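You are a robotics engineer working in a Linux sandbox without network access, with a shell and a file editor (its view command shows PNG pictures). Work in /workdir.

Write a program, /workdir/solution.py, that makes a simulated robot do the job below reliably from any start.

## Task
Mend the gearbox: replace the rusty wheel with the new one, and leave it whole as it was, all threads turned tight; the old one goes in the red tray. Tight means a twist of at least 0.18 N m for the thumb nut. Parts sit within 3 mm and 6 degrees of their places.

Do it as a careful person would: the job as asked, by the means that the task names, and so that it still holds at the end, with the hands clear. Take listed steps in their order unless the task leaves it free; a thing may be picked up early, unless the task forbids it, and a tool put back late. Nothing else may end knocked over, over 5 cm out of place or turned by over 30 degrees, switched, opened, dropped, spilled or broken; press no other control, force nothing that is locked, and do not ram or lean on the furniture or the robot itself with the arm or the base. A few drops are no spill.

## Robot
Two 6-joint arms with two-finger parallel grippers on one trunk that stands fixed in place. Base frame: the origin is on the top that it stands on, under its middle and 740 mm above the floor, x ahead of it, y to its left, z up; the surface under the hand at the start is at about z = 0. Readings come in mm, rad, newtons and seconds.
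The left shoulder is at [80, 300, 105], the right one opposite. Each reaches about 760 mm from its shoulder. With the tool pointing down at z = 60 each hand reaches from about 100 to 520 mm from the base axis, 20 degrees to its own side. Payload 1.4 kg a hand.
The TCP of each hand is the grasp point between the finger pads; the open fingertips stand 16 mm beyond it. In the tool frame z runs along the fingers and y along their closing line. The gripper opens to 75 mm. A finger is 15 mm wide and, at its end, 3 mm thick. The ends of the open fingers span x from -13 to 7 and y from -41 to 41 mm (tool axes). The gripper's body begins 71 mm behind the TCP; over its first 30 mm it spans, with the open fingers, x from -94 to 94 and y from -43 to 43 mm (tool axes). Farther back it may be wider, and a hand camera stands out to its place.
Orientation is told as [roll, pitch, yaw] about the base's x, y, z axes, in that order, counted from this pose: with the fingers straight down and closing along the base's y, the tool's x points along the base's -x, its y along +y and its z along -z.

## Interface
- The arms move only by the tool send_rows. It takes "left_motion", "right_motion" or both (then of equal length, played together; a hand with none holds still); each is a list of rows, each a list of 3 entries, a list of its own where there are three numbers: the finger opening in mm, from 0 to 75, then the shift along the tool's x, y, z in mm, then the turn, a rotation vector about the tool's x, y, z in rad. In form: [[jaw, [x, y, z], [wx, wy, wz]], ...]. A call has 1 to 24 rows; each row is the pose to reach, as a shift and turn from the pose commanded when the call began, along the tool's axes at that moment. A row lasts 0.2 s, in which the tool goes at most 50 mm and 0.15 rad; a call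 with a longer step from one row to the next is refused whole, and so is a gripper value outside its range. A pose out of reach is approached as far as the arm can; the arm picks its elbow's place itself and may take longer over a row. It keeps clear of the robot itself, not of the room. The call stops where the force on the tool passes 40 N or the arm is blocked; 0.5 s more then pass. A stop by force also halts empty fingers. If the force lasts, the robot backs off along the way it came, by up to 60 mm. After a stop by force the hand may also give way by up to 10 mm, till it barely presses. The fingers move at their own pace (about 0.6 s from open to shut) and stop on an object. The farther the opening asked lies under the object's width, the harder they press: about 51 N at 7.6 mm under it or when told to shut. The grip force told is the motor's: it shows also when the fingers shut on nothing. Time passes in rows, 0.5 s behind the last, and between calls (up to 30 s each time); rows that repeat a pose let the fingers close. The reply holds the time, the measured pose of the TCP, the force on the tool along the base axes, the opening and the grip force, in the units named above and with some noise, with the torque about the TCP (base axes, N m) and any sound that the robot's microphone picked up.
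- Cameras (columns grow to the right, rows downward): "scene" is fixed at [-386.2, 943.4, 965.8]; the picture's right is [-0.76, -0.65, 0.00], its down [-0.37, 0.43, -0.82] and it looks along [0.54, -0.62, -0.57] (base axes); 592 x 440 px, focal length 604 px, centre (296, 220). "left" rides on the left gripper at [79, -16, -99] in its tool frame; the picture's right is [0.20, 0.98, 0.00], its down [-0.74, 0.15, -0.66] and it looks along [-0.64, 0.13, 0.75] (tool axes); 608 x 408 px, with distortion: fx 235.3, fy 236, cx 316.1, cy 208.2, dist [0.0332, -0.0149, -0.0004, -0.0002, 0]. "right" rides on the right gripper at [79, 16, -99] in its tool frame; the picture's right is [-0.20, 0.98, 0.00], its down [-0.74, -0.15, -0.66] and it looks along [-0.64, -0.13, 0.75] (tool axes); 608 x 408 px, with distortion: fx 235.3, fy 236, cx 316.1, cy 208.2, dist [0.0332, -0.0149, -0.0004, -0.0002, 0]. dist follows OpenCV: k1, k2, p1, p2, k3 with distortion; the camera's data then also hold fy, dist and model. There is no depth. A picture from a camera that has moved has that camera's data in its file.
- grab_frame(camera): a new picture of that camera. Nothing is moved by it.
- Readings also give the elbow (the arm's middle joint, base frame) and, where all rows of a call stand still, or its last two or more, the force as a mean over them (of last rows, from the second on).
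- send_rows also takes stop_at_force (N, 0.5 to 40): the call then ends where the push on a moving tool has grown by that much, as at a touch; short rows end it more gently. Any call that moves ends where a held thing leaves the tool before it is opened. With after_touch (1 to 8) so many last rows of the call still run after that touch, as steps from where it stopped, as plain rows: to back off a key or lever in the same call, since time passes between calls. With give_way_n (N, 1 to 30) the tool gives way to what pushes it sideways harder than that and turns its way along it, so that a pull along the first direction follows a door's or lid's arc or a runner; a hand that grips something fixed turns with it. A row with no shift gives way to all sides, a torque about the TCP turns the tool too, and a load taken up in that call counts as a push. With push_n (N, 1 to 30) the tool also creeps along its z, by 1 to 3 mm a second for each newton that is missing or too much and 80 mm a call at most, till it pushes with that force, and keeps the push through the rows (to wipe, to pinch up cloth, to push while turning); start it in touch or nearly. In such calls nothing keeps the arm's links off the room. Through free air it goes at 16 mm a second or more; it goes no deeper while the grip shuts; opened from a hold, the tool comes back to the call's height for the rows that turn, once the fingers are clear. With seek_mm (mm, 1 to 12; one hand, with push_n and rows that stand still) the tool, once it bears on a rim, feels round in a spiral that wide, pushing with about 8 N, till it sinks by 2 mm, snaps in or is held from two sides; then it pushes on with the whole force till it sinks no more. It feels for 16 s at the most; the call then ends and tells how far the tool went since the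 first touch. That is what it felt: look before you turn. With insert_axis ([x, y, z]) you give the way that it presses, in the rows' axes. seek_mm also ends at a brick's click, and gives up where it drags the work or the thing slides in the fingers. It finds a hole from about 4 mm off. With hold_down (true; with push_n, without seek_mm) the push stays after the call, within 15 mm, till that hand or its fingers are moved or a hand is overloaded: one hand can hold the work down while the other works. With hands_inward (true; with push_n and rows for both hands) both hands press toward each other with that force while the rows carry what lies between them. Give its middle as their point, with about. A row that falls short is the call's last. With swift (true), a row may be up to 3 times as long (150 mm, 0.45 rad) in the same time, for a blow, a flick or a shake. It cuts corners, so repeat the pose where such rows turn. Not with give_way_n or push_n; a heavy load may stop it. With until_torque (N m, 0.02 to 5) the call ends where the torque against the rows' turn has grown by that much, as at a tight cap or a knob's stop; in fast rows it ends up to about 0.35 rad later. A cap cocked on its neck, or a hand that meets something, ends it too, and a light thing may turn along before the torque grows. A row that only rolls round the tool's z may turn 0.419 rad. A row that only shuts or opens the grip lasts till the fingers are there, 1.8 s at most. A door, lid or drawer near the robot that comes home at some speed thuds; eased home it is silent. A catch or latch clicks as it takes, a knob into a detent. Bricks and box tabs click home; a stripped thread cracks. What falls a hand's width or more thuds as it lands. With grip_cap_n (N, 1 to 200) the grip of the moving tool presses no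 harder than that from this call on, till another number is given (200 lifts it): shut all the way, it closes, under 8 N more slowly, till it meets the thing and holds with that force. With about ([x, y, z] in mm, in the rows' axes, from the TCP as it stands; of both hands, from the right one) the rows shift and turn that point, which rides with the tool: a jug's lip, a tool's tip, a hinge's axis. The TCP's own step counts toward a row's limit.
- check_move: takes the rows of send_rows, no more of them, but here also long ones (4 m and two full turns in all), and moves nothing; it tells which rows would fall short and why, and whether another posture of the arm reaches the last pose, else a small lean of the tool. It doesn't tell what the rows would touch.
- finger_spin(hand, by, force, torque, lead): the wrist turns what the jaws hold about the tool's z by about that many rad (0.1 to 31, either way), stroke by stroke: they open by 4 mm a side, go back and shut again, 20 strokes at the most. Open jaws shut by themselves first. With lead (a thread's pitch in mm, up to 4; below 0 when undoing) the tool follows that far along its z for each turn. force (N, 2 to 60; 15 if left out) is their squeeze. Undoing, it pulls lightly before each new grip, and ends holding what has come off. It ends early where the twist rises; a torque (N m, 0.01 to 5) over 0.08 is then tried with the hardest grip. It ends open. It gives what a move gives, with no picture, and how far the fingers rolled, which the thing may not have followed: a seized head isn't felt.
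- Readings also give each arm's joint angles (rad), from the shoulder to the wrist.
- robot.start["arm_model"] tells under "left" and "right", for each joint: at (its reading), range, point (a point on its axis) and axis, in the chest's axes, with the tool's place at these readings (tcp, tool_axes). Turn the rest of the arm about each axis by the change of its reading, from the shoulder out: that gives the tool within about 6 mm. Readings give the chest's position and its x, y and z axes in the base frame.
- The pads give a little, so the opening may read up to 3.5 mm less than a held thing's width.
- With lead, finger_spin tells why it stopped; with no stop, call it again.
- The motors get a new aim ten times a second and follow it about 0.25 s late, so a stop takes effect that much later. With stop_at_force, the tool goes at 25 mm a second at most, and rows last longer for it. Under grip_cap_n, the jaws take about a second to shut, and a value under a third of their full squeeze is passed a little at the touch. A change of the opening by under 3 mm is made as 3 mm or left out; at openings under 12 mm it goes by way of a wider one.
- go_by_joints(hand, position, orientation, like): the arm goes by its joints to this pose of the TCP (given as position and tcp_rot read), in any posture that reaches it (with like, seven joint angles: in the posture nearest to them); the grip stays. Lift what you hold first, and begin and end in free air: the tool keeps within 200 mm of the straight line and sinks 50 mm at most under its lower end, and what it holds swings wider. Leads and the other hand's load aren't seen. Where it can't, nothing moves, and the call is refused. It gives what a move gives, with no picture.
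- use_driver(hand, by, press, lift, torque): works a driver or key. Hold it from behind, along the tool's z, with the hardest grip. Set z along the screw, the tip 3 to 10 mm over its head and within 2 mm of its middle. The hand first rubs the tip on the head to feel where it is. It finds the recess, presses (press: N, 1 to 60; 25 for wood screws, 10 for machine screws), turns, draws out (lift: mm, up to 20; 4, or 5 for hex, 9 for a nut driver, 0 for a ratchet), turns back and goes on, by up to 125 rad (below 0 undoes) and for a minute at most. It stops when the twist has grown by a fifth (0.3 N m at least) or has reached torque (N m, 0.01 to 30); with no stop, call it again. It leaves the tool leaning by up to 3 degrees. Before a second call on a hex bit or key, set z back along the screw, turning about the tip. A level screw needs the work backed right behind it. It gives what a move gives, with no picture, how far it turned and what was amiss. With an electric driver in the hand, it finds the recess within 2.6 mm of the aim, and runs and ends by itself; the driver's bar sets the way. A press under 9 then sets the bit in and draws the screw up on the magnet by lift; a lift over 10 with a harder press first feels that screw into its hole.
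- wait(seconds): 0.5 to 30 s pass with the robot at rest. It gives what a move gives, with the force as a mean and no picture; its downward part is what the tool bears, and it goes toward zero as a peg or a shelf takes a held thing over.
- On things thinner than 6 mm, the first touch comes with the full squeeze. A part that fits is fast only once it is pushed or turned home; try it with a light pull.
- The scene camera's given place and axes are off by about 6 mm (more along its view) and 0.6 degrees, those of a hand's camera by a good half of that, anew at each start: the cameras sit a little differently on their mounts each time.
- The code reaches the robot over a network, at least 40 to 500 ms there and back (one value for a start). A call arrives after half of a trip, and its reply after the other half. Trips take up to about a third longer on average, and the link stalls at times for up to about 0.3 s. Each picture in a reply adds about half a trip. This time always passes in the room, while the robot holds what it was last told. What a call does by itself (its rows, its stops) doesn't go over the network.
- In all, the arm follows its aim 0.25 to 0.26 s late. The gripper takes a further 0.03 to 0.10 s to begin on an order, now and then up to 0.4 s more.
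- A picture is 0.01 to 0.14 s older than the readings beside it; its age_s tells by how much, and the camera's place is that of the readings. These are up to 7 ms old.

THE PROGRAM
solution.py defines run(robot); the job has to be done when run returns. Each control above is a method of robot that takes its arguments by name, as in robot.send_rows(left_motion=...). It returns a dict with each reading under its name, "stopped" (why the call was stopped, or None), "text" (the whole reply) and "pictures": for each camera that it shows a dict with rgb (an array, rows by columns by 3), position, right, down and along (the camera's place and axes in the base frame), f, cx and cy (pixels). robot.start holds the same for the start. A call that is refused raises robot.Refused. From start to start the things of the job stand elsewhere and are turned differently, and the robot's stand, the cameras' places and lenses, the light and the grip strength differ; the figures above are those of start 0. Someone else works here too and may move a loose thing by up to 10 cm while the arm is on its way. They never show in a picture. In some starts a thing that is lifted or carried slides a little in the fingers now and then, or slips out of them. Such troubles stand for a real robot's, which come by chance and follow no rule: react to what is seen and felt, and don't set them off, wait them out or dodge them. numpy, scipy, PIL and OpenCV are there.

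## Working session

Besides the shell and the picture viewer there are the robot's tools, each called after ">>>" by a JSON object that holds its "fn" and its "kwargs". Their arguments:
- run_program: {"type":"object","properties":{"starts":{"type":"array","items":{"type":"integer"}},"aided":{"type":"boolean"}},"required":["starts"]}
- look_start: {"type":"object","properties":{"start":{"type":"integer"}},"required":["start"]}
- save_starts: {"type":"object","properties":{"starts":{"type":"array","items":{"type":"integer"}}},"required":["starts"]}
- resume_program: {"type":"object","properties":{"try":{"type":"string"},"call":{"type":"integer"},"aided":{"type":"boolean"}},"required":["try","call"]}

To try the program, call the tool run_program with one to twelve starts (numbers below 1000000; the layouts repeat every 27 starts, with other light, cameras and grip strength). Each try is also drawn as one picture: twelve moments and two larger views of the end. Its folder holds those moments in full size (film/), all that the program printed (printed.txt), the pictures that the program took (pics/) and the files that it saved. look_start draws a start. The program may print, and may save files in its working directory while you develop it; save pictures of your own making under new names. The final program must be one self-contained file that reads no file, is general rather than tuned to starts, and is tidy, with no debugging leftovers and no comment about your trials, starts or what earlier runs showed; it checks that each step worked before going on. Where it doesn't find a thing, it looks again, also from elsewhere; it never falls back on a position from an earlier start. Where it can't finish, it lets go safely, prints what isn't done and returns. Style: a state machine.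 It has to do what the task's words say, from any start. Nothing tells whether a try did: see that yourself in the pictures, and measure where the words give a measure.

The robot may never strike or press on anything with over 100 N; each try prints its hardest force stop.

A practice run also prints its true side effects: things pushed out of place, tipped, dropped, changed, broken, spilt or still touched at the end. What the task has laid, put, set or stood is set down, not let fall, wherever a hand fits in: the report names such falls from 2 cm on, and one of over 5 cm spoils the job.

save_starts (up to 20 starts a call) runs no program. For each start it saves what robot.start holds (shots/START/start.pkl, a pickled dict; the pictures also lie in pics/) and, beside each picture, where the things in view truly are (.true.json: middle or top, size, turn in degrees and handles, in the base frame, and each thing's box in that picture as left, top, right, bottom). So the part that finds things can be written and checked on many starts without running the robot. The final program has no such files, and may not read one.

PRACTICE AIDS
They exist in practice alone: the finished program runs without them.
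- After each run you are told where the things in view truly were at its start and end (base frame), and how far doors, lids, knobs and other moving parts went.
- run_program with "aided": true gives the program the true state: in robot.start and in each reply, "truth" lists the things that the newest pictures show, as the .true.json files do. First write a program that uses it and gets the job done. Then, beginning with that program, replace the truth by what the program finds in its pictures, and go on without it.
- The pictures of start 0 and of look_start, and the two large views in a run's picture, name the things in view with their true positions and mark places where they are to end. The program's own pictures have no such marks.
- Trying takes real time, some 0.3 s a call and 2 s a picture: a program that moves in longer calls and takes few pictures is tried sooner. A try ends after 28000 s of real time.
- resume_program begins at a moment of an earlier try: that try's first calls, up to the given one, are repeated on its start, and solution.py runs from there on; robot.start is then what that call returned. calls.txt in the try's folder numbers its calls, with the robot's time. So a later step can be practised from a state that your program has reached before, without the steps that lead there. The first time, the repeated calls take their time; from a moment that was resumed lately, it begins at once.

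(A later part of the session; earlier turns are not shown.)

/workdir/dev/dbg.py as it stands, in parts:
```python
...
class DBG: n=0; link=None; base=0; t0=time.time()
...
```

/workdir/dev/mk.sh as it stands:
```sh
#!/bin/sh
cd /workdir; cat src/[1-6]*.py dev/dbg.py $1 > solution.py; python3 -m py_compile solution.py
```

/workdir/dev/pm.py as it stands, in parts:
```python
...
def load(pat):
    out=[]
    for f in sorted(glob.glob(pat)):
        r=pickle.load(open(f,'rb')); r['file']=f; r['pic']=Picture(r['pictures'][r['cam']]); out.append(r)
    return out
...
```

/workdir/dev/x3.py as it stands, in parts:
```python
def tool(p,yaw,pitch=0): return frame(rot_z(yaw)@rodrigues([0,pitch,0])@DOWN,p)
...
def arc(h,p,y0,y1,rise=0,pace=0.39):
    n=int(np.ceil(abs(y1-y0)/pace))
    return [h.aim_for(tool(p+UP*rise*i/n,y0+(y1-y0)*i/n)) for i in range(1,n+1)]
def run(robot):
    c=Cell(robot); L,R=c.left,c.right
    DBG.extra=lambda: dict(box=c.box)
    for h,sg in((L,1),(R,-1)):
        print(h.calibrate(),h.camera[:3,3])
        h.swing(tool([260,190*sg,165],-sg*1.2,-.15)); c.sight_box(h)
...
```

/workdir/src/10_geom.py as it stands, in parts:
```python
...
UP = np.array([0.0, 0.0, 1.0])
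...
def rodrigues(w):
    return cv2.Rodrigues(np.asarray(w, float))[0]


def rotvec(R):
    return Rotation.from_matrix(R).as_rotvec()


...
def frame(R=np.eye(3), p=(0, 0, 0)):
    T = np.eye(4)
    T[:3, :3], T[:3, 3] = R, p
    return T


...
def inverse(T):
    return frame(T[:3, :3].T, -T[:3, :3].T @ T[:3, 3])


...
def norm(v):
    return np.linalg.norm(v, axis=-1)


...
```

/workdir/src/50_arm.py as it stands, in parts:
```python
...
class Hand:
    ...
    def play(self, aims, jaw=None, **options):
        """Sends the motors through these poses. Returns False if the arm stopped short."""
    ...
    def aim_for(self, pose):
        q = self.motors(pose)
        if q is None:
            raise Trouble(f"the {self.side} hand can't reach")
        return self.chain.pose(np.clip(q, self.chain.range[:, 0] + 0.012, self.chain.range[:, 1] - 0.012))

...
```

>>> {"fn": "run_program", "kwargs": {"starts": [0], "aided": true}}

```text
start 0: the program crashed; ended at 49 s after 40 calls; force stops 0; side effects: none; picture: runs/012_start0/film.png
truly, at the start (base frame, mm): gearbox housing middle [251.0, -32.0, 29.0], turned -91.0 degrees; new wheel middle [442.0, 218.0, 17.0], turned 31.0 degrees; gear cover middle [205.0, -31.0, 53.0], turned -91.0 degrees; thumb nut middle [215.0, 43.0, 55.0], turned -91.0 degrees; thumb nut middle [212.0, -105.0, 55.0], turned -91.0 degrees; crank middle [263.0, -54.0, 76.0], turned -76.0 degrees; rusty wheel middle [214.0, -10.0, 45.0], turned -91.0 degrees; scrap top [333.0, -290.0, 4.0], turned -62.0 degrees; red tray middle [333.0, -290.0, 16.0], turned -62.0 degrees; green parts tray middle [340.0, 260.0, 6.0], turned -90.0 degrees; opener leaflet middle [599.0, 339.0, 133.0], turned -91.0 degrees; yellow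 t-shirt middle [568.0, -33.0, 38.0], its own corners (two of the hem, then the upper outer ends) [[653.0, -44.0, 2.0], [563.0, -60.0, 2.0], [550.0, 67.0, 1.0], [625.0, -108.0, 2.0]], the middle of its top edge [479.0, 27.0, 1.0], 17% lying open
truly, at the end (base frame, mm): gearbox housing middle [251.0, -32.0, 29.0], turned -91.0 degrees; brass gear middle [213.0, -53.0, 46.0], turned -75.0 degrees; new wheel middle [442.0, 218.0, 17.0], turned 31.0 degrees; gear cover middle [205.0, -31.0, 53.0], turned -91.0 degrees; thumb nut middle [215.0, 43.0, 55.0], turned -91.0 degrees; thumb nut middle [212.0, -105.0, 55.0], turned -91.0 degrees; crank middle [239.0, -425.0, 19.0], turned -113.0 degrees; rusty wheel middle [214.0, -10.0, 45.0], turned -91.0 degrees; scrap top [333.0, -290.0, 4.0], turned -62.0 degrees; green parts tray middle [340.0, 260.0, 6.0], turned -90.0 degrees; red tray middle [333.0, -290.0, 16.0], turned -62.0 degrees; opener leaflet middle [599.0, 339.0, 133.0], turned -91.0 degrees; yellow t-shirt middle [568.0, -33.0, 38.0], its own corners (two of the hem, then the upper outer ends) [[653.0, -44.0, 2.0], [563.0, -60.0, 2.0], [550.0, 67.0, 1.0], [625.0, -108.0, 2.0]], the middle of its top edge [479.0, 27.0, 1.0], 17% lying open
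[19] send_rows: heard: pop
[19] pull right t=25.8 p=[213.94 -56.23 104.22] tilt=[-0.51 -0.57] aim-read=[0.91 1.23 3.73] F=[-0.2, -0.8, -4.2] M=[0.02, -0.01, 0.0] jaw=24.8 gf=51.3
[23] pre right t=32.4 p=[ 199.67 -399.09   27.4 ] tilt=[-0.08  0.08] aim-read=[ 0.98 -0.57 -1.42] F=[-0.9, -0.1, -0.4] M=[0.01, 0.08, 0.01] jaw=24.8 gf=51.3
[24] down right t=34.1 p=[ 200.14 -399.29   19.25] tilt=[-0.08  0.08] aim-read=[ 0.72 -0.49 -3.26] F=[-1.2, 0.3, 2.8] M=[-0.03, -0.03, 0.01] jaw=24.8 gf=51.1
[([239.0, -425.0, 19.0], -113.0, 11, [-20.0, 58.0])]
   sight right share 0.64 moved [-0.76  0.46  0.58] [ 0.13 -0.02  0.02] box [214.99 -33.49] -90.49
   sight right share 0.63 moved [0.38 0.02 0.13] [-0.08  0.04 -0.11] box [215.07 -33.43] -90.48
   sight right share 0.64 moved [-0.38  0.29 -0.13] [ 0.04 -0.02  0.12] box [215.14 -33.44] -90.47
[37] over right t=46.4 p=[ 213.99 -107.63   89.1 ] tilt=[-0.24 -0.1 ] aim-read=[0.24 0.39 0.77] F=[0.3, -1.0, -0.2] M=[0.02, 0.02, 0.04] jaw=42.0 gf=0.1
[39] at right t=49.0 p=[ 214.58 -107.04   66.32] tilt=[0.08 0.3 ] aim-read=[-0.35 -1.02 -2.95] F=[1.2, 1.7, 1.7] M=[-0.04, 0.04, 0.0] jaw=42.0 gf=0.0
range -1.2043618940514684 3.0956381059485163
Traceback (most recent call last):
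  File "solution.py", line 625, in call
    reply = getattr(self.robot, name)(**arguments)
Refused: row 2 steps farther than a row can; nothing moved

The above exception was the direct cause of the following exception:

Traceback (most recent call last):
  File "solution.py", line 778, in run
    A=arc(h,p,y,y0); h.play([h.aim]+A+A[-1:]*2,[40]*(len(A)+2)+[0]); state(h,f'grip{k}')
                     ~~~~~~^^^^^^^^^^^^^^^^^^^^^^^^^^^^^^^^^^^^^^^^
  File "solution.py", line 532, in play
    reply = self.link.call("send_rows", **{f"{self.side}_motion": rows}, **options)
  File "solution.py", line 729, in call
    r=_call(self,name,**a); DBG.n+=1; DBG.link=self
  File "solution.py", line 627, in call
    raise Trouble(f"{name} was refused: {refusal}") from refusal
<run_path>.Trouble: send_rows was refused: row 2 steps farther than a row can; nothing moved
```

```bash
cd /workdir && grep -v sight runs/012_start0/printed.txt | cut -c1-190 | sed -e 's/aim-read/a-r/; s/ gf=.*//' | awk 'NR<22 || !/grip[0-9]|rolled/' | head -90
```

```text
True [  82.81  -16.9  -100.96]
True [ 76.72  17.47 -96.13]
[15] over right t=18.9 p=[215.46 -54.86 105.28] tilt=[-0.15  0.04] a-r=[-0.16  0.97  0.53] F=[-0.9, -1.2, -0.4] M=[0.02, 0.02, 0.0] jaw=45.1
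[17] at right t=21.8 p=[215.05 -54.27  70.51] tilt=[0.11 0.16] a-r=[-0.2  -0.77 -2.41] F=[-2.4, -4.9, -1.3] M=[0.09, 0.01, -0.01] jaw=45.1
   [19] send_rows: heard: pop
[19] pull right t=25.8 p=[213.94 -56.23 104.22] tilt=[-0.51 -0.57] a-r=[0.91 1.23 3.73] F=[-0.2, -0.8, -4.2] M=[0.02, -0.01, 0.0] jaw=24.8
[23] pre right t=32.4 p=[ 199.67 -399.09   27.4 ] tilt=[-0.08  0.08] a-r=[ 0.98 -0.57 -1.42] F=[-0.9, -0.1, -0.4] M=[0.01, 0.08, 0.01] jaw=24.8
[24] down right t=34.1 p=[ 200.14 -399.29   19.25] tilt=[-0.08  0.08] a-r=[ 0.72 -0.49 -3.26] F=[-1.2, 0.3, 2.8] M=[-0.03, -0.03, 0.01] jaw=24.8
[([239.0, -425.0, 19.0], -113.0, 11, [-20.0, 58.0])]
[37] over right t=46.4 p=[ 213.99 -107.63   89.1 ] tilt=[-0.24 -0.1 ] a-r=[0.24 0.39 0.77] F=[0.3, -1.0, -0.2] M=[0.02, 0.02, 0.04] jaw=42.0
[39] at right t=49.0 p=[ 214.58 -107.04   66.32] tilt=[0.08 0.3 ] a-r=[-0.35 -1.02 -2.95] F=[1.2, 1.7, 1.7] M=[-0.04, 0.04, 0.0] jaw=42.0
range -1.2043618940514684 3.0956381059485163
Traceback (most recent call last):
  File "solution.py", line 625, in call
    reply = getattr(self.robot, name)(**arguments)
Refused: row 2 steps farther than a row can; nothing moved

The above exception was the direct cause of the following exception:

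Traceback (most recent call last):
  File "solution.py", line 778, in run
    A=arc(h,p,y,y0); h.play([h.aim]+A+A[-1:]*2,[40]*(len(A)+2)+[0]); state(h,f'grip{k}')
                     ~~~~~~^^^^^^^^^^^^^^^^^^^^^^^^^^^^^^^^^^^^^^^^
  File "solution.py", line 532, in play
    reply = self.link.call("send_rows", **{f"{self.side}_motion": rows}, **options)
  File "solution.py", line 729, in call
    r=_call(self,name,**a); DBG.n+=1; DBG.link=self
  File "solution.py", line 627, in call
    raise Trouble(f"{name} was refused: {refusal}") from refusal
<run_path>.Trouble: send_rows was refused: row 2 steps farther than a row can; nothing moved
```

```bash
cd /workdir && cat > dev/x4.py <<'EOF'
def run(robot):
    def t(rows,**k):
        try: robot.send_rows(right_motion=rows+[[75,[0,0,0],[0,0,0]]]*0,**k); ok=True
        except robot.Refused as e: ok=False
        if ok:
            r=rows[-1]; T=inverse(frame(rodrigues(r[2]),r[1])); w=rotvec(T[:3,:3]); n=4
            robot.send_rows(right_motion=[[75,(T[:3,3]*i/n).tolist(),(w*i/n).tolist()] for i in range(1,n+1)])
        return ok
    for x in (0.05,0.3,1,2,5,20): print('x',x,t([[75,[x,0,0],[0,0,0.4]]]))
    for x in (0.0005,0.002,0.005,0.01,0.02,0.05): print('w',x,t([[75,[0,0,0],[x,0,0.4]]]))
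    print('about',t([[75,[0,0,0],[0,0,0.4]]],about=[3,2,0]))
    for n in (1,24):
        t0=time.time()
        for k in range(5): robot.send_rows(right_motion=[[75,[0,0,0],[0,0,0]]]*n)
        print(n,(time.time()-t0)/5)
    for cam in ('right','scene'):
        t0=time.time()
        for k in range(3): robot.grab_frame(camera=cam)
        print(cam,(time.time()-t0)/3)
    print('total',time.time()-DBG.t0)
EOF
sh dev/mk.sh dev/x4.py
```

```text
(no output)
```

>>> {"fn": "run_program", "kwargs": {"starts": [0,1,2,3], "aided": true}}

```text
start 0: the program ran to its end; ended at 58 s after 39 calls; force stops 0; side effects: none; picture: runs/013_start0/film.png
truly, at the start (base frame, mm): gearbox housing middle [251.0, -32.0, 29.0], turned -91.0 degrees; new wheel middle [442.0, 218.0, 17.0], turned 31.0 degrees; gear cover middle [205.0, -31.0, 53.0], turned -91.0 degrees; thumb nut middle [215.0, 43.0, 55.0], turned -91.0 degrees; thumb nut middle [212.0, -105.0, 55.0], turned -91.0 degrees; crank middle [263.0, -54.0, 76.0], turned -76.0 degrees; rusty wheel middle [214.0, -10.0, 45.0], turned -91.0 degrees; scrap top [333.0, -290.0, 4.0], turned -62.0 degrees; red tray middle [333.0, -290.0, 16.0], turned -62.0 degrees; green parts tray middle [340.0, 260.0, 6.0], turned -90.0 degrees; opener leaflet middle [599.0, 339.0, 133.0], turned -91.0 degrees; yellow t-shirt middle [568.0, -33.0, 38.0], its own corners (two of the hem, then the upper outer ends) [[653.0, -44.0, 2.0], [563.0, -60.0, 2.0], [550.0, 67.0, 1.0], [625.0, -108.0, 2.0]], the middle of its top edge [479.0, 27.0, 1.0], 17% lying open
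truly, at the end (base frame, mm): gearbox housing middle [251.0, -32.0, 29.0], turned -91.0 degrees; new wheel middle [442.0, 218.0, 17.0], turned 31.0 degrees; gear cover middle [205.0, -31.0, 53.0], turned -91.0 degrees; thumb nut middle [215.0, 43.0, 55.0], turned -91.0 degrees; thumb nut middle [212.0, -105.0, 55.0], turned -91.0 degrees; crank middle [263.0, -54.0, 76.0], turned -76.0 degrees; rusty wheel middle [214.0, -10.0, 45.0], turned -91.0 degrees; scrap top [333.0, -290.0, 4.0], turned -62.0 degrees; red tray middle [333.0, -290.0, 16.0], turned -62.0 degrees; green parts tray middle [340.0, 260.0, 6.0], turned -90.0 degrees; opener leaflet middle [599.0, 339.0, 133.0], turned -91.0 degrees; yellow t-shirt middle [568.0, -33.0, 38.0], its own corners (two of the hem, then the upper outer ends) [[653.0, -44.0, 2.0], [563.0, -60.0, 2.0], [550.0, 67.0, 1.0], [625.0, -108.0, 2.0]], the middle of its top edge [479.0, 27.0, 1.0], 17% lying open
x 0.05 True
x 0.3 True
x 1 True
x 2 False
x 5 False
x 20 False
w 0.0005 True
w 0.002 True
w 0.005 True
w 0.01 True
w 0.02 True
w 0.05 True
about True
1 0.6970520496368409
24 3.353845453262329
right 0.8704993724822998
scene 0.6694041887919108
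total 45.94792103767395

start 1: the program ran to its end; ended at 56 s after 39 calls; force stops 0; side effects: none; picture: runs/013_start1/film.png
truly, at the start (base frame, mm): gearbox housing middle [236.0, 12.0, 29.0], turned -99.0 degrees; new wheel middle [312.0, 289.0, 27.0], turned 37.0 degrees; gear cover middle [191.0, 20.0, 53.0], turned -99.0 degrees; thumb nut middle [211.0, 91.0, 55.0], turned -99.0 degrees; thumb nut middle [188.0, -55.0, 55.0], turned -99.0 degrees; crank middle [245.0, -11.0, 76.0], turned -84.0 degrees; rusty wheel middle [203.0, 39.0, 45.0], turned -99.0 degrees; scrap top [379.0, -348.0, 4.0], turned -66.0 degrees; green parts tray middle [342.0, 300.0, 6.0], turned -70.0 degrees; red tray middle [379.0, -348.0, 16.0], turned -66.0 degrees; opener leaflet middle [581.0, 321.0, 133.0], turned -100.0 degrees; yellow t-shirt middle [568.0, -33.0, 38.0], its own corners (two of the hem, then the upper outer ends) [[653.0, -44.0, 2.0], [563.0, -60.0, 2.0], [550.0, 67.0, 1.0], [625.0, -108.0, 2.0]], the middle of its top edge [479.0, 27.0, 1.0], 17% lying open; grey parts tray middle [555.0, 413.0, -275.0], turned -90.0 degrees
truly, at the end (base frame, mm): gearbox housing middle [236.0, 12.0, 29.0], turned -99.0 degrees; new wheel middle [312.0, 289.0, 27.0], turned 37.0 degrees; gear cover middle [191.0, 20.0, 53.0], turned -99.0 degrees; thumb nut middle [211.0, 91.0, 55.0], turned -99.0 degrees; thumb nut middle [188.0, -55.0, 55.0], turned -99.0 degrees; crank middle [245.0, -11.0, 76.0], turned -84.0 degrees; rusty wheel middle [203.0, 39.0, 45.0], turned -99.0 degrees; scrap top [379.0, -348.0, 4.0], turned -66.0 degrees; red tray middle [379.0, -348.0, 16.0], turned -66.0 degrees; green parts tray middle [342.0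, 300.0, 6.0], turned -70.0 degrees; opener leaflet middle [581.0, 321.0, 133.0], turned -100.0 degrees; yellow t-shirt middle [568.0, -33.0, 38.0], its own corners (two of the hem, then the upper outer ends) [[653.0, -44.0, 2.0], [563.0, -60.0, 2.0], [550.0, 67.0, 1.0], [625.0, -108.0, 2.0]], the middle of its top edge [479.0, 27.0, 1.0], 17% lying open; grey parts tray middle [555.0, 413.0, -275.0], turned -90.0 degrees
x 0.05 True
x 0.3 True
x 1 True
x 2 False
x 5 False
x 20 False
w 0.0005 True
w 0.002 True
w 0.005 True
w 0.01 True
w 0.02 True
w 0.05 True
about True
1 0.7487398624420166
24 3.7954976081848146
right 0.9234746297200521
scene 0.5803790887196859
total 49.17812156677246

start 2: the program ran to its end; ended at 54 s after 39 calls; force stops 0; side effects: none; picture: runs/013_start2/film.png
truly, at the start (base frame, mm): gearbox housing middle [206.0, -7.0, 29.0], turned -107.0 degrees; new wheel middle [217.0, 217.0, 17.0], turned 59.0 degrees; gear cover middle [163.0, 6.0, 53.0], turned -107.0 degrees; thumb nut middle [191.0, 74.0, 55.0], turned -107.0 degrees; thumb nut middle [149.0, -67.0, 55.0], turned -107.0 degrees; crank middle [212.0, -32.0, 76.0], turned -92.0 degrees; rusty wheel middle [176.0, 24.0, 45.0], turned -107.0 degrees; scrap top [450.0, -321.0, 4.0], turned -106.0 degrees; green parts tray middle [372.0, 300.0, 6.0], turned -119.0 degrees; red tray middle [450.0, -321.0, 16.0], turned -106.0 degrees; opener leaflet middle [574.0, 364.0, 133.0], turned -91.0 degrees; yellow t-shirt middle [568.0, -33.0, 38.0], its own corners (two of the hem, then the upper outer ends) [[653.0, -44.0, 2.0], [563.0, -60.0, 2.0], [550.0, 67.0, 1.0], [625.0, -108.0, 2.0]], the middle of its top edge [479.0, 27.0, 1.0], 17% lying open
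truly, at the end (base frame, mm): gearbox housing middle [206.0, -7.0, 29.0], turned -107.0 degrees; new wheel middle [217.0, 217.0, 17.0], turned 59.0 degrees; gear cover middle [163.0, 6.0, 53.0], turned -107.0 degrees; thumb nut middle [191.0, 74.0, 55.0], turned -107.0 degrees; thumb nut middle [149.0, -67.0, 55.0], turned -107.0 degrees; crank middle [212.0, -32.0, 76.0], turned -92.0 degrees; rusty wheel middle [176.0, 24.0, 45.0], turned -107.0 degrees; scrap top [450.0, -321.0, 4.0], turned -106.0 degrees; green parts tray middle [372.0, 300.0, 6.0], turned -119.0 degrees; red tray middle [450.0, -321.0, 16.0], turned -106.0 degrees; opener leaflet middle [574.0, 364.0, 133.0], turned -91.0 degrees; yellow t-shirt middle [568.0, -33.0, 38.0], its own corners (two of the hem, then the upper outer ends) [[653.0, -44.0, 2.0], [563.0, -60.0, 2.0], [550.0, 67.0, 1.0], [625.0, -108.0, 2.0]], the middle of its top edge [479.0, 27.0, 1.0], 17% lying open
x 0.05 True
x 0.3 True
x 1 True
x 2 False
x 5 False
x 20 False
w 0.0005 True
w 0.002 True
w 0.005 True
w 0.01 True
w 0.02 True
w 0.05 True
about True
1 0.7012228012084961
24 3.361199235916138
right 0.6918308734893799
scene 0.56118377049764
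total 44.32659387588501

start 3: the program ran to its end; ended at 55 s after 39 calls; force stops 0; side effects: none; picture: runs/013_start3/film.png
truly, at the start (base frame, mm): gearbox housing middle [199.0, 5.0, 29.0], turned -93.0 degrees; new wheel middle [231.0, 279.0, 17.0], turned 75.0 degrees; gear cover middle [154.0, 7.0, 53.0], turned -93.0 degrees; thumb nut middle [165.0, 80.0, 55.0], turned -93.0 degrees; thumb nut middle [159.0, -68.0, 55.0], turned -93.0 degrees; crank middle [211.0, -18.0, 76.0], turned -78.0 degrees; rusty wheel middle [163.0, 28.0, 45.0], turned -93.0 degrees; scrap top [386.0, -212.0, 4.0], turned -95.0 degrees; green parts tray middle [366.0, 285.0, 6.0], turned -95.0 degrees; red tray middle [386.0, -212.0, 16.0], turned -95.0 degrees; opener leaflet middle [593.0, 373.0, 133.0], turned -84.0 degrees; yellow t-shirt middle [568.0, -33.0, 38.0], its own corners (two of the hem, then the upper outer ends) [[653.0, -44.0, 2.0], [563.0, -60.0, 2.0], [550.0, 67.0, 1.0], [625.0, -108.0, 2.0]], the middle of its top edge [479.0, 27.0, 1.0], 17% lying open
truly, at the end (base frame, mm): gearbox housing middle [199.0, 5.0, 29.0], turned -93.0 degrees; new wheel middle [231.0, 279.0, 17.0], turned 75.0 degrees; gear cover middle [154.0, 7.0, 53.0], turned -93.0 degrees; thumb nut middle [165.0, 80.0, 55.0], turned -93.0 degrees; thumb nut middle [159.0, -68.0, 55.0], turned -93.0 degrees; crank middle [211.0, -18.0, 76.0], turned -78.0 degrees; rusty wheel middle [163.0, 28.0, 45.0], turned -93.0 degrees; scrap top [386.0, -212.0, 4.0], turned -95.0 degrees; green parts tray middle [366.0, 285.0, 6.0], turned -95.0 degrees; red tray middle [386.0, -212.0, 16.0], turned -95.0 degrees; opener leaflet middle [593.0, 373.0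, 133.0], turned -84.0 degrees; yellow t-shirt middle [568.0, -33.0, 38.0], its own corners (two of the hem, then the upper outer ends) [[653.0, -44.0, 2.0], [563.0, -60.0, 2.0], [550.0, 67.0, 1.0], [625.0, -108.0, 2.0]], the middle of its top edge [479.0, 27.0, 1.0], 17% lying open
x 0.05 True
x 0.3 True
x 1 True
x 2 False
x 5 False
x 20 False
w 0.0005 True
w 0.002 True
w 0.005 True
w 0.01 True
w 0.02 True
w 0.05 True
about True
1 0.6717220783233643
24 3.253681182861328
right 0.7073566118876139
scene 0.572538693745931
total 43.15660762786865
```

```bash
cd /workdir; ls -l --time-style=full-iso runs/013_start*/printed.txt runs/013_start*/solution.py runs/013_start*/film.png
```

```text
-rw-r--r-- 1 agent agent 1158395 1970-01-01 00:00:00.000000000 +0000 runs/013_start0/film.png
-rw-r--r-- 1 agent agent     266 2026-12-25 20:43:27.960660013 +0000 runs/013_start0/printed.txt
-rw-r--r-- 1 agent agent   33530 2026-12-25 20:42:41.349393688 +0000 runs/013_start0/solution.py
-rw-r--r-- 1 agent agent 1153163 1970-01-01 00:00:00.000000000 +0000 runs/013_start1/film.png
-rw-r--r-- 1 agent agent     267 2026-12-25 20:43:27.988660015 +0000 runs/013_start1/printed.txt
-rw-r--r-- 1 agent agent   33530 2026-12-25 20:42:38.081401229 +0000 runs/013_start1/solution.py
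-rw-r--r-- 1 agent agent 1211220 1970-01-01 00:00:00.000000000 +0000 runs/013_start2/film.png
-rw-r--r-- 1 agent agent     264 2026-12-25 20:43:26.196659929 +0000 runs/013_start2/printed.txt
-rw-r--r-- 1 agent agent   33530 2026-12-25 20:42:41.224528462 +0000 runs/013_start2/solution.py
-rw-r--r-- 1 agent agent 1095557 1970-01-01 00:00:00.000000000 +0000 runs/013_start3/film.png
-rw-r--r-- 1 agent agent     265 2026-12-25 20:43:24.328659840 +0000 runs/013_start3/printed.txt
-rw-r--r-- 1 agent agent   33530 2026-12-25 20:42:40.501385455 +0000 runs/013_start3/solution.py
```

```bash
cd /workdir && python3 - <<'EOF'
s=open('dev/x3.py').read()
s=s.replace('''    n=int(np.ceil(abs(y1-y0)/pace))
    return [h.aim_for(tool(p+UP*rise*i/n,y0+(y1-y0)*i/n)) for i in range(1,n+1)]
''','''    n=int(np.ceil(abs(y1-y0)/pace))
    while True:
        A=[h.aim_for(tool(p+UP*rise*i/n,y0+(y1-y0)*i/n)) for i in range(0,n+1)]
        w=max(norm((inverse(a)@b)[:2,3]) for a,b in zip(A,A[1:]))
        if w<1 or abs(y1-y0)/n<.14: return A
        n=int(n*w)+1
''').replace("h.play([h.aim]+A+A[-1:]*2,[40]*(len(A)+2)+[0])","h.play([h.aim]+A+A[-1:]*2,[40]*(len(A)+2)+[0])")
open('dev/x3.py','w').write(s)
EOF
sh dev/mk.sh dev/x3.py
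```

```text
(no output)
```

>>> {"fn": "run_program", "kwargs": {"starts": [0], "aided": true}}

```text
start 0: the program ran to its end; ended at 417 s after 246 calls; force stops 0; side effects: none; picture: runs/014_start0/film.png
truly, at the start (base frame, mm): gearbox housing middle [251.0, -32.0, 29.0], turned -91.0 degrees; new wheel middle [442.0, 218.0, 17.0], turned 31.0 degrees; gear cover middle [205.0, -31.0, 53.0], turned -91.0 degrees; thumb nut middle [215.0, 43.0, 55.0], turned -91.0 degrees; thumb nut middle [212.0, -105.0, 55.0], turned -91.0 degrees; crank middle [263.0, -54.0, 76.0], turned -76.0 degrees; rusty wheel middle [214.0, -10.0, 45.0], turned -91.0 degrees; scrap top [333.0, -290.0, 4.0], turned -62.0 degrees; red tray middle [333.0, -290.0, 16.0], turned -62.0 degrees; green parts tray middle [340.0, 260.0, 6.0], turned -90.0 degrees; opener leaflet middle [599.0, 339.0, 133.0], turned -91.0 degrees; yellow t-shirt middle [568.0, -33.0, 38.0], its own corners (two of the hem, then the upper outer ends) [[653.0, -44.0, 2.0], [563.0, -60.0, 2.0], [550.0, 67.0, 1.0], [625.0, -108.0, 2.0]], the middle of its top edge [479.0, 27.0, 1.0], 17% lying open
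truly, at the end (base frame, mm): gearbox housing middle [251.0, -32.0, 29.0], turned -91.0 degrees; brass gear middle [213.0, -53.0, 46.0], turned -76.0 degrees; new wheel middle [442.0, 218.0, 17.0], turned 31.0 degrees; gear cover middle [218.0, 185.0, 17.0], turned -7.0 degrees; thumb nut middle [235.0, 397.0, 9.0], turned 112.0 degrees; thumb nut middle [185.0, -219.0, 9.0], turned 27.0 degrees; crank middle [239.0, -428.0, 19.0], turned -112.0 degrees; rusty wheel middle [374.0, 118.0, 17.0], turned -90.0 degrees; scrap top [333.0, -290.0, 4.0], turned -62.0 degrees; green parts tray middle [340.0, 260.0, 6.0], turned -90.0 degrees; red tray middle [333.0, -290.0, 16.0], turned -62.0 degrees; opener leaflet middle [599.0, 339.0, 133.0], turned -91.0 degrees; yellow t-shirt middle [568.0, -33.0, 38.0], its own corners (two of the hem, then the upper outer ends) [[653.0, -44.0, 2.0], [563.0, -60.0, 2.0], [550.0, 67.0, 1.0], [625.0, -108.0, 2.0]], the middle of its top edge [479.0, 27.0, 1.0], 17% lying open
8] over left t=340.8 p=[211.55  -8.48  90.66] tilt=[ 0.06 -0.06] aim-read=[ 1.   -0.49 -0.83] F=[-0.7, 0.7, 0.6] M=[-0.02, -0.01, 0.03] jaw=36.0 gf=0.1
[191] at left t=344.4 p=[212.45  -8.81  65.34] tilt=[-0.01 -0.02] aim-read=[ 0.52  1.22 -1.52] F=[-0.2, -1.9, 0.9] M=[-0.02, -0.01, 0.05] jaw=36.0 gf=0.0
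[192] wheel grip left t=345.8 p=[212.43  -9.52  64.61] tilt=[-0.05 -0.21] aim-read=[ 0.62  1.82 -0.82] F=[0.4, -2.1, 0.7] M=[0.04, -0.02, -0.01] jaw=20.3 gf=51.0
[194] up left t=347.5 p=[211.99  -8.47  67.24] tilt=[-0.25  0.08] aim-read=[1.01 0.74 4.57] F=[-1.1, 0.4, -2.5] M=[-0.04, 0.03, 0.0] jaw=20.3 gf=50.9
[([214.0, -10.0, 48.0], -91.0, 0, [31.0, 65.0])]
[196] up left t=349.3 p=[212.13  -8.62  73.8 ] tilt=[-0.36  0.16] aim-read=[0.7  0.85 6.07] F=[0.0, -0.4, -2.4] M=[-0.07, -0.04, -0.03] jaw=20.3 gf=51.1
[([214.0, -10.0, 54.0], -91.0, 0, [37.0, 71.0])]
[198] up left t=351.0 p=[211.37  -7.6   81.2 ] tilt=[-0.66  0.57] aim-read=[ 1.48 -0.13  6.56] F=[-0.7, -0.4, -3.3] M=[-0.05, 0.0, -0.04] jaw=20.3 gf=50.9
[([213.0, -8.0, 61.0], -91.0, 1, [44.0, 79.0])]
[200] up left t=352.7 p=[211.14  -7.49  88.51] tilt=[-0.68  0.68] aim-read=[ 1.77 -0.21  7.36] F=[-0.1, 0.0, -2.4] M=[-0.04, 0.01, -0.02] jaw=20.3 gf=51.7
[([213.0, -8.0, 69.0], -91.0, 1, [51.0, 86.0])]
[205] pre left t=358.3 p=[369.57 119.7   45.65] tilt=[0.29 0.02] aim-read=[0.62 0.32 0.24] F=[-0.1, -0.3, -1.4] M=[0.03, 0.01, 0.01] jaw=20.3 gf=50.6
[206] down left t=359.9 p=[370.83 119.28  36.25] tilt=[0.18 0.04] aim-read=[-0.76  0.71 -0.26] F=[-1.6, -1.1, -1.1] M=[0.05, 0.01, 0.03] jaw=20.3 gf=50.4
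[([374.0, 118.0, 17.0], -90.0, 0, [0.0, 34.0])]
   sight left share 0.62 moved [ 0.8   0.94 -0.14] [0.16 0.11 0.33] box [211.92 -29.57] -90.01
   sight left share 0.58 moved [0.03 0.55 0.59] [ 0.03 -0.02  0.12] box [211.69 -29.4 ] -89.95
   sight left share 0.62 moved [ 0.6  -0.03 -1.58] [-0.4  -0.24 -0.13] box [211.76 -29.52] -89.96
   sight left share 0.61 moved [-0.41  0.28 -0.7 ] [ 0.21  0.07 -0.02] box [211.68 -29.51] -89.94
   sight left share 0.54 moved [-0.66  0.25 -0.  ] [-0.12  0.    0.01] box [211.31 -29.3 ] -89.85
   sight left share 0.58 moved [-1.93 -1.32  0.35] [ 0.19 -0.05 -0.32] box [211.45 -29.38] -89.87
   sight left share 0.61 moved [ 0.59 -0.31  0.6 ] [-0.18 -0.3  -0.02] box [211.45 -29.38] -89.87
   sight left share 0.62 moved [ 3.44  1.53 -1.03] [0.09 0.2  0.4 ] box [211.66 -29.63] -89.91
   sight left share 0.61 moved [-2.47 -1.32  1.34] [-0.08  0.08 -0.3 ] box [211.65 -29.63] -89.91
```

```bash
cd /workdir && grep -v sight runs/014_start0/printed.txt | cut -c1-190 | sed -e 's/aim-read/a-r/; s/ gf=.*//' | awk 'NR>10 && (NR<20 || !/grip[0-9]|rolled/)' | head -90
```

```text
[37] at right t=47.5 p=[ 214.68 -107.91   65.84] tilt=[0.13 0.01] a-r=[-0.29 -0.52 -1.73] F=[0.3, 0.3, 1.1] M=[-0.06, -0.01, -0.01] jaw=42.0
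range -1.2045030318228451 3.0954969681771396
[38] grip0 right t=50.5 p=[ 214.88 -107.46   65.55] tilt=[-0.14 -0.16] a-r=[-0.27 -0.02 -0.39] F=[1.9, 1.7, 1.2] M=[-0.06, 0.22, 0.03] jaw=28.3
[39] rolled right t=54.6 p=[ 213.76 -106.94   67.44] tilt=[-0.21  0.13] a-r=[ 0.93 -0.73 -1.56] F=[0.6, 2.0, 2.4] M=[0.49, 0.23, -0.09] jaw=28.3
[40] grip1 right t=59.9 p=[ 214.97 -107.98   66.35] tilt=[-0.34 -0.05] a-r=[-0.47  0.48 -0.54] F=[1.2, 0.6, -0.3] M=[-0.07, 0.08, 0.07] jaw=28.0
[41] rolled right t=64.0 p=[ 213.93 -106.86   68.35] tilt=[-0.37  0.3 ] a-r=[ 0.63 -0.73 -1.51] F=[0.1, 3.4, 3.8] M=[-0.01, 0.16, -0.09] jaw=28.0
[42] grip2 right t=69.7 p=[ 214.47 -107.31   67.37] tilt=[-0.08  0.12] a-r=[ 0.13 -0.22 -0.68] F=[-0.1, -2.2, 0.1] M=[0.08, 0.02, 0.05] jaw=28.3
[43] rolled right t=73.8 p=[ 214.24 -107.04   69.55] tilt=[-0.37  0.3 ] a-r=[ 0.43 -0.43 -1.85] F=[2.0, 4.9, 3.8] M=[-0.07, 0.16, -0.08] jaw=28.3
[44] grip3 right t=79.2 p=[ 214.8  -107.73   67.9 ] tilt=[-0.34 -0.  ] a-r=[-0.17  0.17 -0.22] F=[1.9, 0.5, 1.2] M=[0.03, 0.01, 0.04] jaw=28.7
[58] pull right t=142.2 p=[ 213.61 -108.21   78.85] tilt=[-0.17 -0.56] a-r=[1.02 0.66 2.66] F=[-1.0, -0.1, -1.5] M=[-0.01, 0.02, 0.0] jaw=28.7
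[([215.0, 43.0, 55.0], -91.0, 0, [46.0, 64.0]), ([213.0, -105.0, 87.0], -156.0, 1, [78.0, 95.0])] 98.87747171808897
[65] pre right t=153.1 p=[ 188.75 -220.33   27.42] tilt=[-0.09  0.06] a-r=[-0.3   0.22 -2.1 ] F=[1.0, 0.0, 2.3] M=[-0.04, 0.03, 0.07] jaw=28.7
[66] down right t=154.8 p=[ 188.28 -220.56   18.62] tilt=[-0.01  0.02] a-r=[ 0.11  0.32 -3.33] F=[0.1, -2.0, 2.6] M=[-0.07, -0.02, 0.02] jaw=28.7
[([215.0, 43.0, 55.0], -91.0, 0, [46.0, 64.0]), ([185.0, -219.0, 9.0], 27.0, 0, [0.0, 17.0])]
[80] over left t=168.8 p=[213.58  43.06  90.24] tilt=[-0.06 -0.18] a-r=[ 0.01 -0.07 -0.5 ] F=[-0.6, 1.6, -0.1] M=[-0.05, -0.03, -0.01] jaw=42.0
[82] at left t=171.5 p=[213.64  42.9   65.28] tilt=[0.13 0.04] a-r=[-0.15  0.57 -1.3 ] F=[-1.2, 4.3, -1.7] M=[-0.07, 0.03, -0.02] jaw=42.0
range -3.1321950376732355 1.1178049623267494
[103] pull left t=247.8 p=[213.27  44.4   78.42] tilt=[-0.33  0.36] a-r=[ 0.46 -1.57  3.2 ] F=[0.3, 0.3, -1.1] M=[-0.04, -0.02, -0.04] jaw=28.7
[([214.0, 43.0, 88.0], 177.0, 0, [80.0, 97.0]), ([185.0, -219.0, 9.0], 27.0, 0, [0.0, 17.0])] 98.32666836365689
[109] pre left t=255.7 p=[230.38 400.51  27.78] tilt=[ 0.03 -0.01] a-r=[-0.74 -0.8  -2.06] F=[-0.1, -0.8, 0.0] M=[0.03, 0.07, 0.02] jaw=28.7
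[110] down left t=257.4 p=[229.47 400.54  18.29] tilt=[ 0.03 -0.02] a-r=[ 0.18 -0.79 -2.55] F=[0.8, -0.6, 1.4] M=[0.04, -0.02, 0.04] jaw=28.7
[([235.0, 397.0, 9.0], 112.0, 0, [0.0, 17.0]), ([185.0, -219.0, 9.0], 27.0, 0, [0.0, 17.0])]
[125] over left t=272.4 p=[187.98  -9.    90.74] tilt=[-0.19 -0.19] a-r=[-0.2  -1.82 -1.08] F=[-0.4, 1.6, -1.0] M=[-0.02, 0.0, -0.04] jaw=33.6
[134] at left t=281.3 p=[187.24  -9.23  67.11] tilt=[ 0.21 -0.13] a-r=[-0.54 -1.89  0.21] F=[0.7, 0.6, -0.5] M=[-0.02, 0.0, -0.01] jaw=33.6
[136] cover grip left t=282.8 p=[187.24  -9.37  67.11] tilt=[ 0.21 -0.17] a-r=[-0.54 -1.69  0.21] F=[0.5, 1.2, 0.2] M=[-0.03, 0.05, -0.02] jaw=16.8
[138] up left t=284.6 p=[187.04  -9.04  72.47] tilt=[0.04 0.2 ] a-r=[-0.36 -1.96  2.81] F=[-0.5, 2.3, -1.3] M=[-0.03, 0.05, 0.0] jaw=16.8
[([205.0, -31.0, 58.0], -91.0, 0, [46.0, 70.0])]
[140] up left t=286.3 p=[187.    -9.95  81.2 ] tilt=[0.02 0.31] a-r=[-0.37 -1.13  2.12] F=[0.1, 0.9, -1.7] M=[0.01, 0.01, -0.01] jaw=16.8
[([205.0, -32.0, 67.0], -91.0, 0, [54.0, 79.0])]
[142] up left t=288.0 p=[186.94  -9.15  86.64] tilt=[-0.13  0.61] a-r=[-0.29 -2.    4.92] F=[1.3, 0.2, -2.5] M=[0.0, 0.05, 0.0] jaw=16.8
[([205.0, -31.0, 72.0], -91.0, 1, [59.0, 85.0])]
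[144] up left t=289.7 p=[187.06  -9.44  94.83] tilt=[-0.13  0.61] a-r=[-0.4  -1.67  4.61] F=[-2.3, 2.9, -3.0] M=[-0.02, 0.01, 0.02] jaw=16.8
[([205.0, -31.0, 80.0], -91.0, 1, [67.0, 93.0])]
[156] pre left t=302.8 p=[199.47 169.47  30.15] tilt=[ 0.6  -0.07] a-r=[-14.88   3.73  -8.37] F=[-0.6, 1.8, 5.4] M=[0.17, -0.51, 0.08] jaw=17.1
[157] down left t=304.5 p=[200.49 167.82  25.55] tilt=[ 0.63 -0.36] a-r=[-15.85   5.3  -13.76] F=[-1.4, 1.9, 11.9] M=[0.32, -0.39, 0.04] jaw=17.1
[([218.0, 185.0, 17.0], -7.0, 8, [-3.0, 37.0])]
[188] over left t=340.8 p=[211.55  -8.48  90.66] tilt=[ 0.06 -0.06] a-r=[ 1.   -0.49 -0.83] F=[-0.7, 0.7, 0.6] M=[-0.02, -0.01, 0.03] jaw=36.0
[191] at left t=344.4 p=[212.45  -8.81  65.34] tilt=[-0.01 -0.02] a-r=[ 0.52  1.22 -1.52] F=[-0.2, -1.9, 0.9] M=[-0.02, -0.01, 0.05] jaw=36.0
[192] wheel grip left t=345.8 p=[212.43  -9.52  64.61] tilt=[-0.05 -0.21] a-r=[ 0.62  1.82 -0.82] F=[0.4, -2.1, 0.7] M=[0.04, -0.02, -0.01] jaw=20.3
[194] up left t=347.5 p=[211.99  -8.47  67.24] tilt=[-0.25  0.08] a-r=[1.01 0.74 4.57] F=[-1.1, 0.4, -2.5] M=[-0.04, 0.03, 0.0] jaw=20.3
[([214.0, -10.0, 48.0], -91.0, 0, [31.0, 65.0])]
[196] up left t=349.3 p=[212.13  -8.62  73.8 ] tilt=[-0.36  0.16] a-r=[0.7  0.85 6.07] F=[0.0, -0.4, -2.4] M=[-0.07, -0.04, -0.03] jaw=20.3
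[([214.0, -10.0, 54.0], -91.0, 0, [37.0, 71.0])]
[198] up left t=351.0 p=[211.37  -7.6   81.2 ] tilt=[-0.66  0.57] a-r=[ 1.48 -0.13  6.56] F=[-0.7, -0.4, -3.3] M=[-0.05, 0.0, -0.04] jaw=20.3
[([213.0, -8.0, 61.0], -91.0, 1, [44.0, 79.0])]
[200] up left t=352.7 p=[211.14  -7.49  88.51] tilt=[-0.68  0.68] a-r=[ 1.77 -0.21  7.36] F=[-0.1, 0.0, -2.4] M=[-0.04, 0.01, -0.02] jaw=20.3
[([213.0, -8.0, 69.0], -91.0, 1, [51.0, 86.0])]
[205] pre left t=358.3 p=[369.57 119.7   45.65] tilt=[0.29 0.02] a-r=[0.62 0.32 0.24] F=[-0.1, -0.3, -1.4] M=[0.03, 0.01, 0.01] jaw=20.3
[206] down left t=359.9 p=[370.83 119.28  36.25] tilt=[0.18 0.04] a-r=[-0.76  0.71 -0.26] F=[-1.6, -1.1, -1.1] M=[0.05, 0.01, 0.03] jaw=20.3
[([374.0, 118.0, 17.0], -90.0, 0, [0.0, 34.0])]
```

```bash
cd /workdir/runs/014_start0; cat > /workdir/dev/looks.py <<'EOF'
import sys,pickle,glob,cv2,numpy as np,os
# out scale ncols dir numbers(a-b or n)
out,sc,nc,d=sys.argv[1],float(sys.argv[2]),int(sys.argv[3]),sys.argv[4]
fs=sorted(glob.glob(d+'/look_*.pkl')); sel=[]
for a in sys.argv[5:]:
    lo,hi=(a.split('-')*2)[:2] if '-' not in a else a.split('-')
    sel+=[f for f in fs if int(lo)<=int(f[-8:-4])<=int(hi)]
ims=[]
for f in sel:
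    D=pickle.load(open(f,'rb')); im=np.ascontiguousarray(np.asarray(D['data']['rgb'])[:,:,::-1])
    cv2.imwrite(f[:-4]+'.png',im)
    if D['side']!='scene': im=im[:310]
    im=cv2.resize(im,(int(608*sc),int(310*sc)),interpolation=cv2.INTER_CUBIC if sc>1 else cv2.INTER_AREA)
    cv2.putText(im,f[-8:-4]+D['side'][0],(5,15),0,0.5,(0,255,255),1); ims.append(im)
while len(ims)%nc: ims.append(ims[0]*0)
cv2.imwrite(out,np.vstack([np.hstack(ims[i:i+nc]) for i in range(0,len(ims),nc)]))
EOF
python3 /workdir/dev/looks.py /tmp/g.png 1 3 . 137-186
```

```text
(no output)
```

View /tmp/g.png

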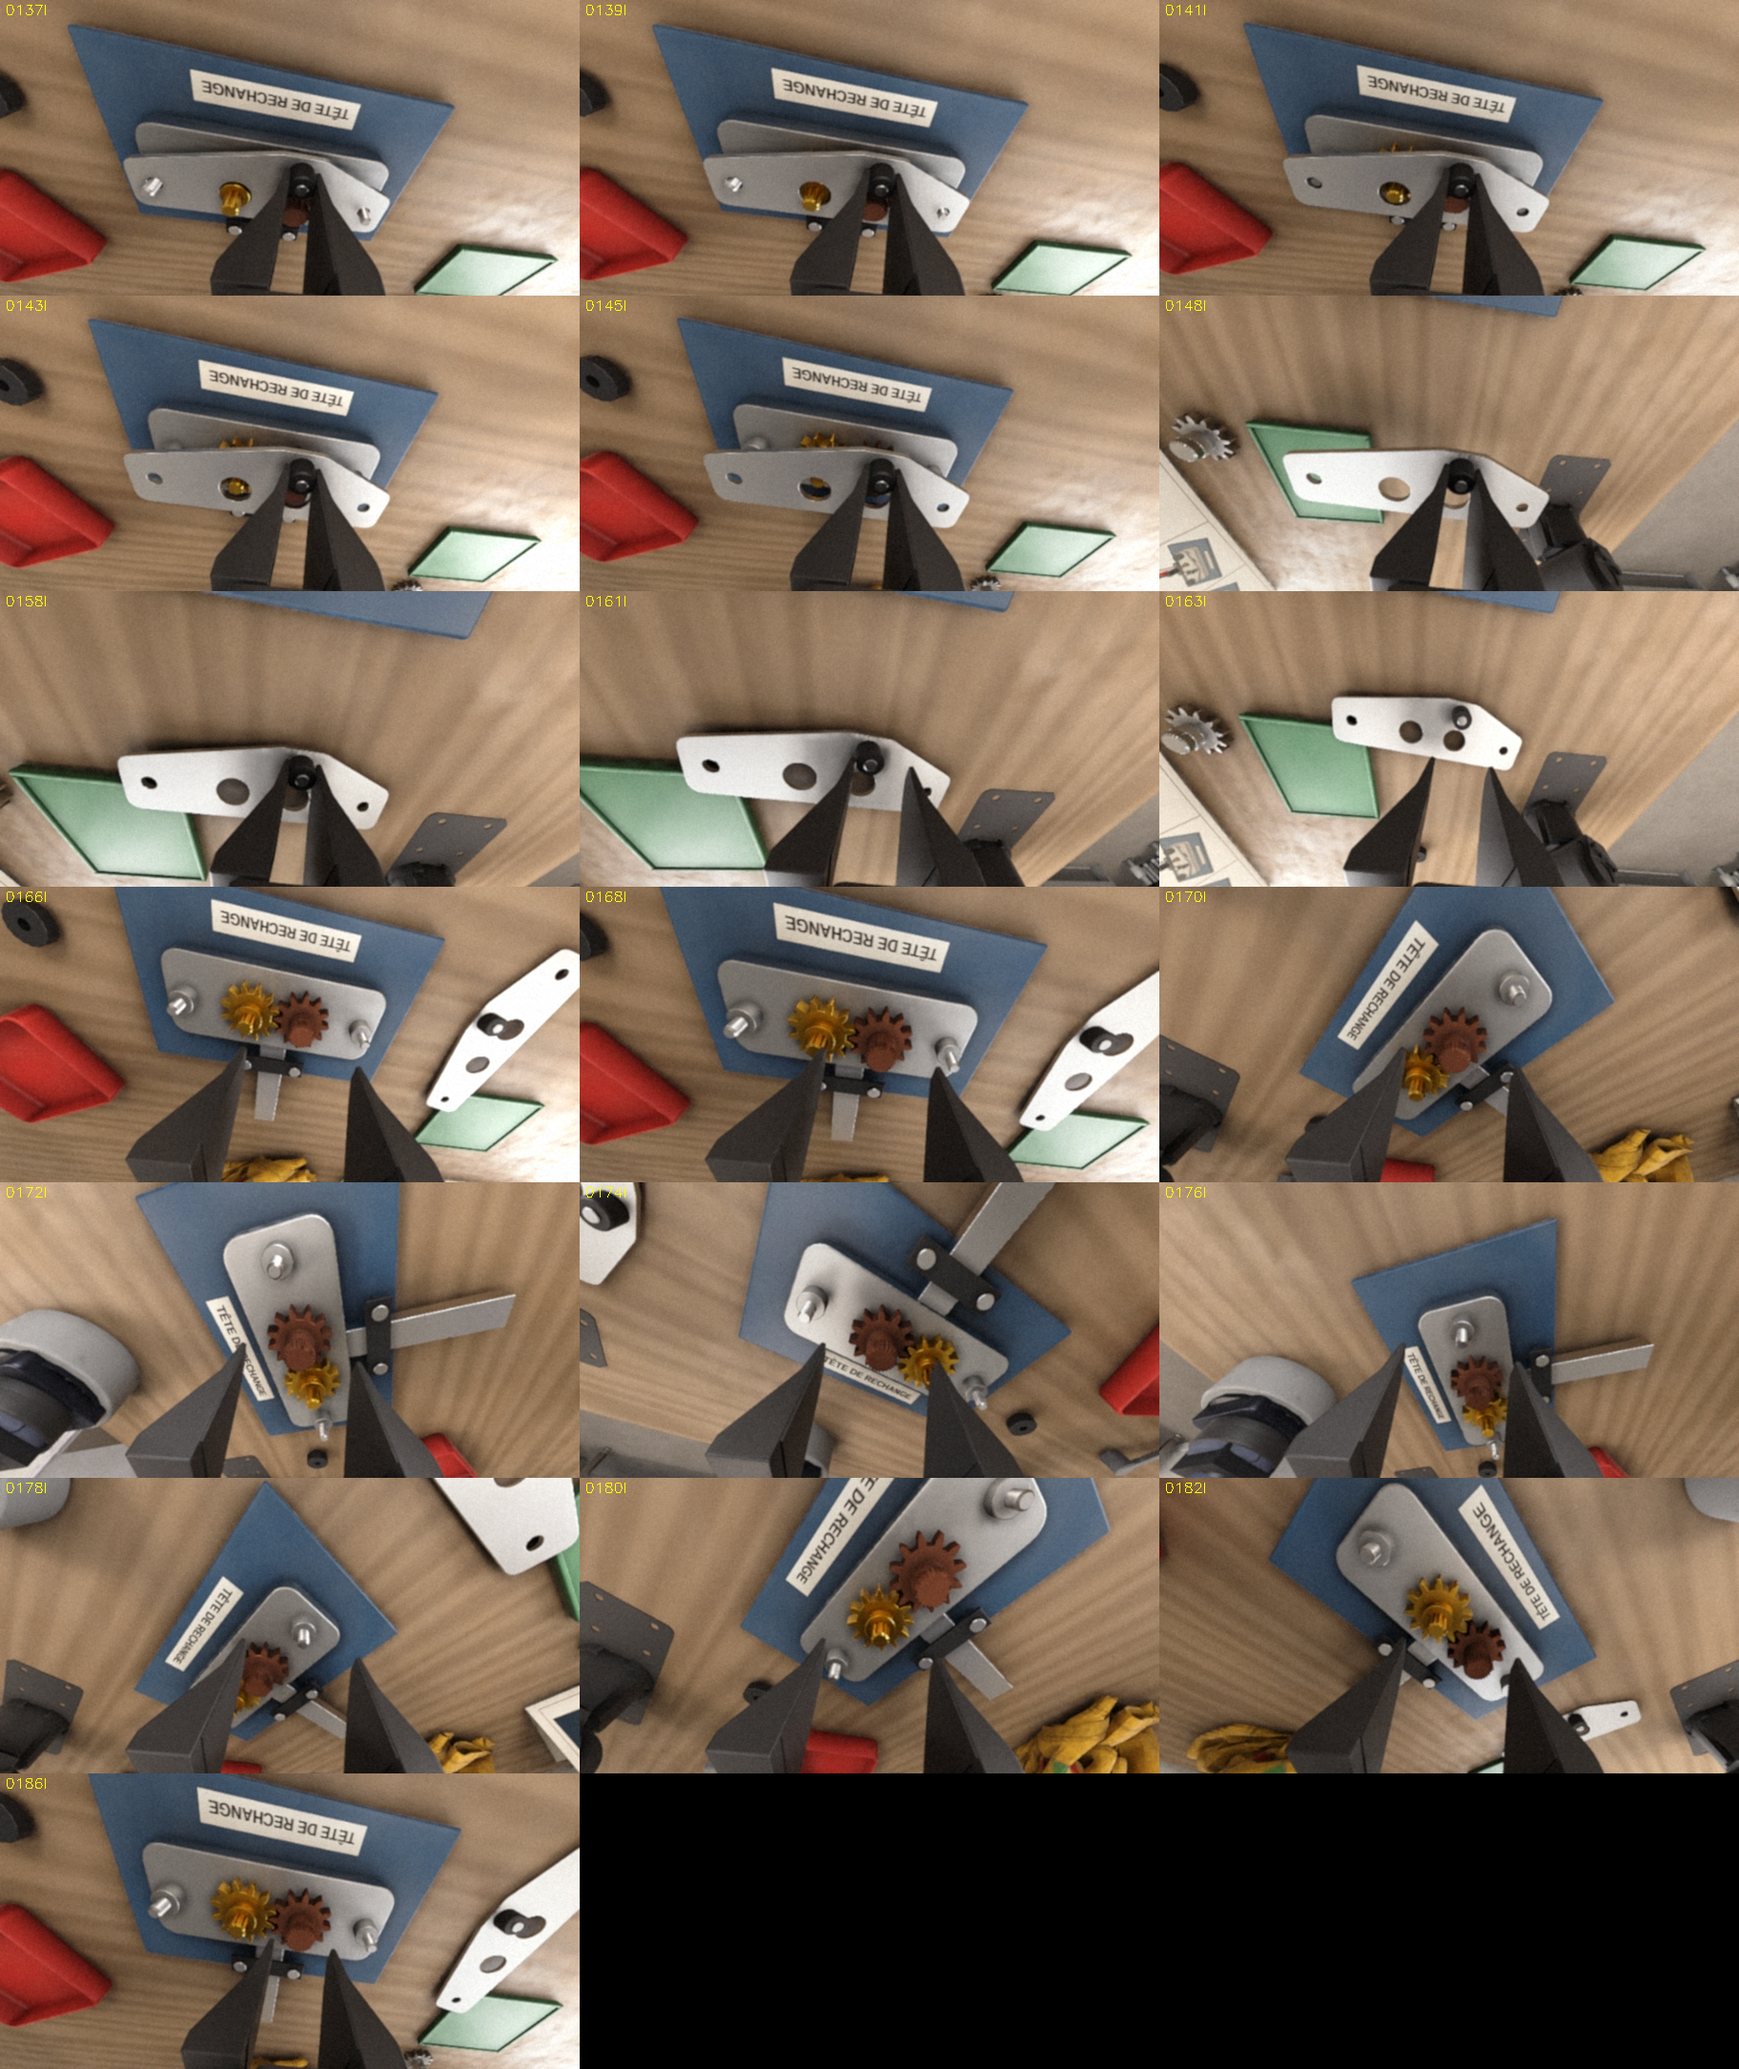

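```bash
cd /workdir/runs/014_start0; python3 /workdir/dev/looks.py /tmp/g.png 1 3 . 193-222 230-250
```

```text
(no output)
```

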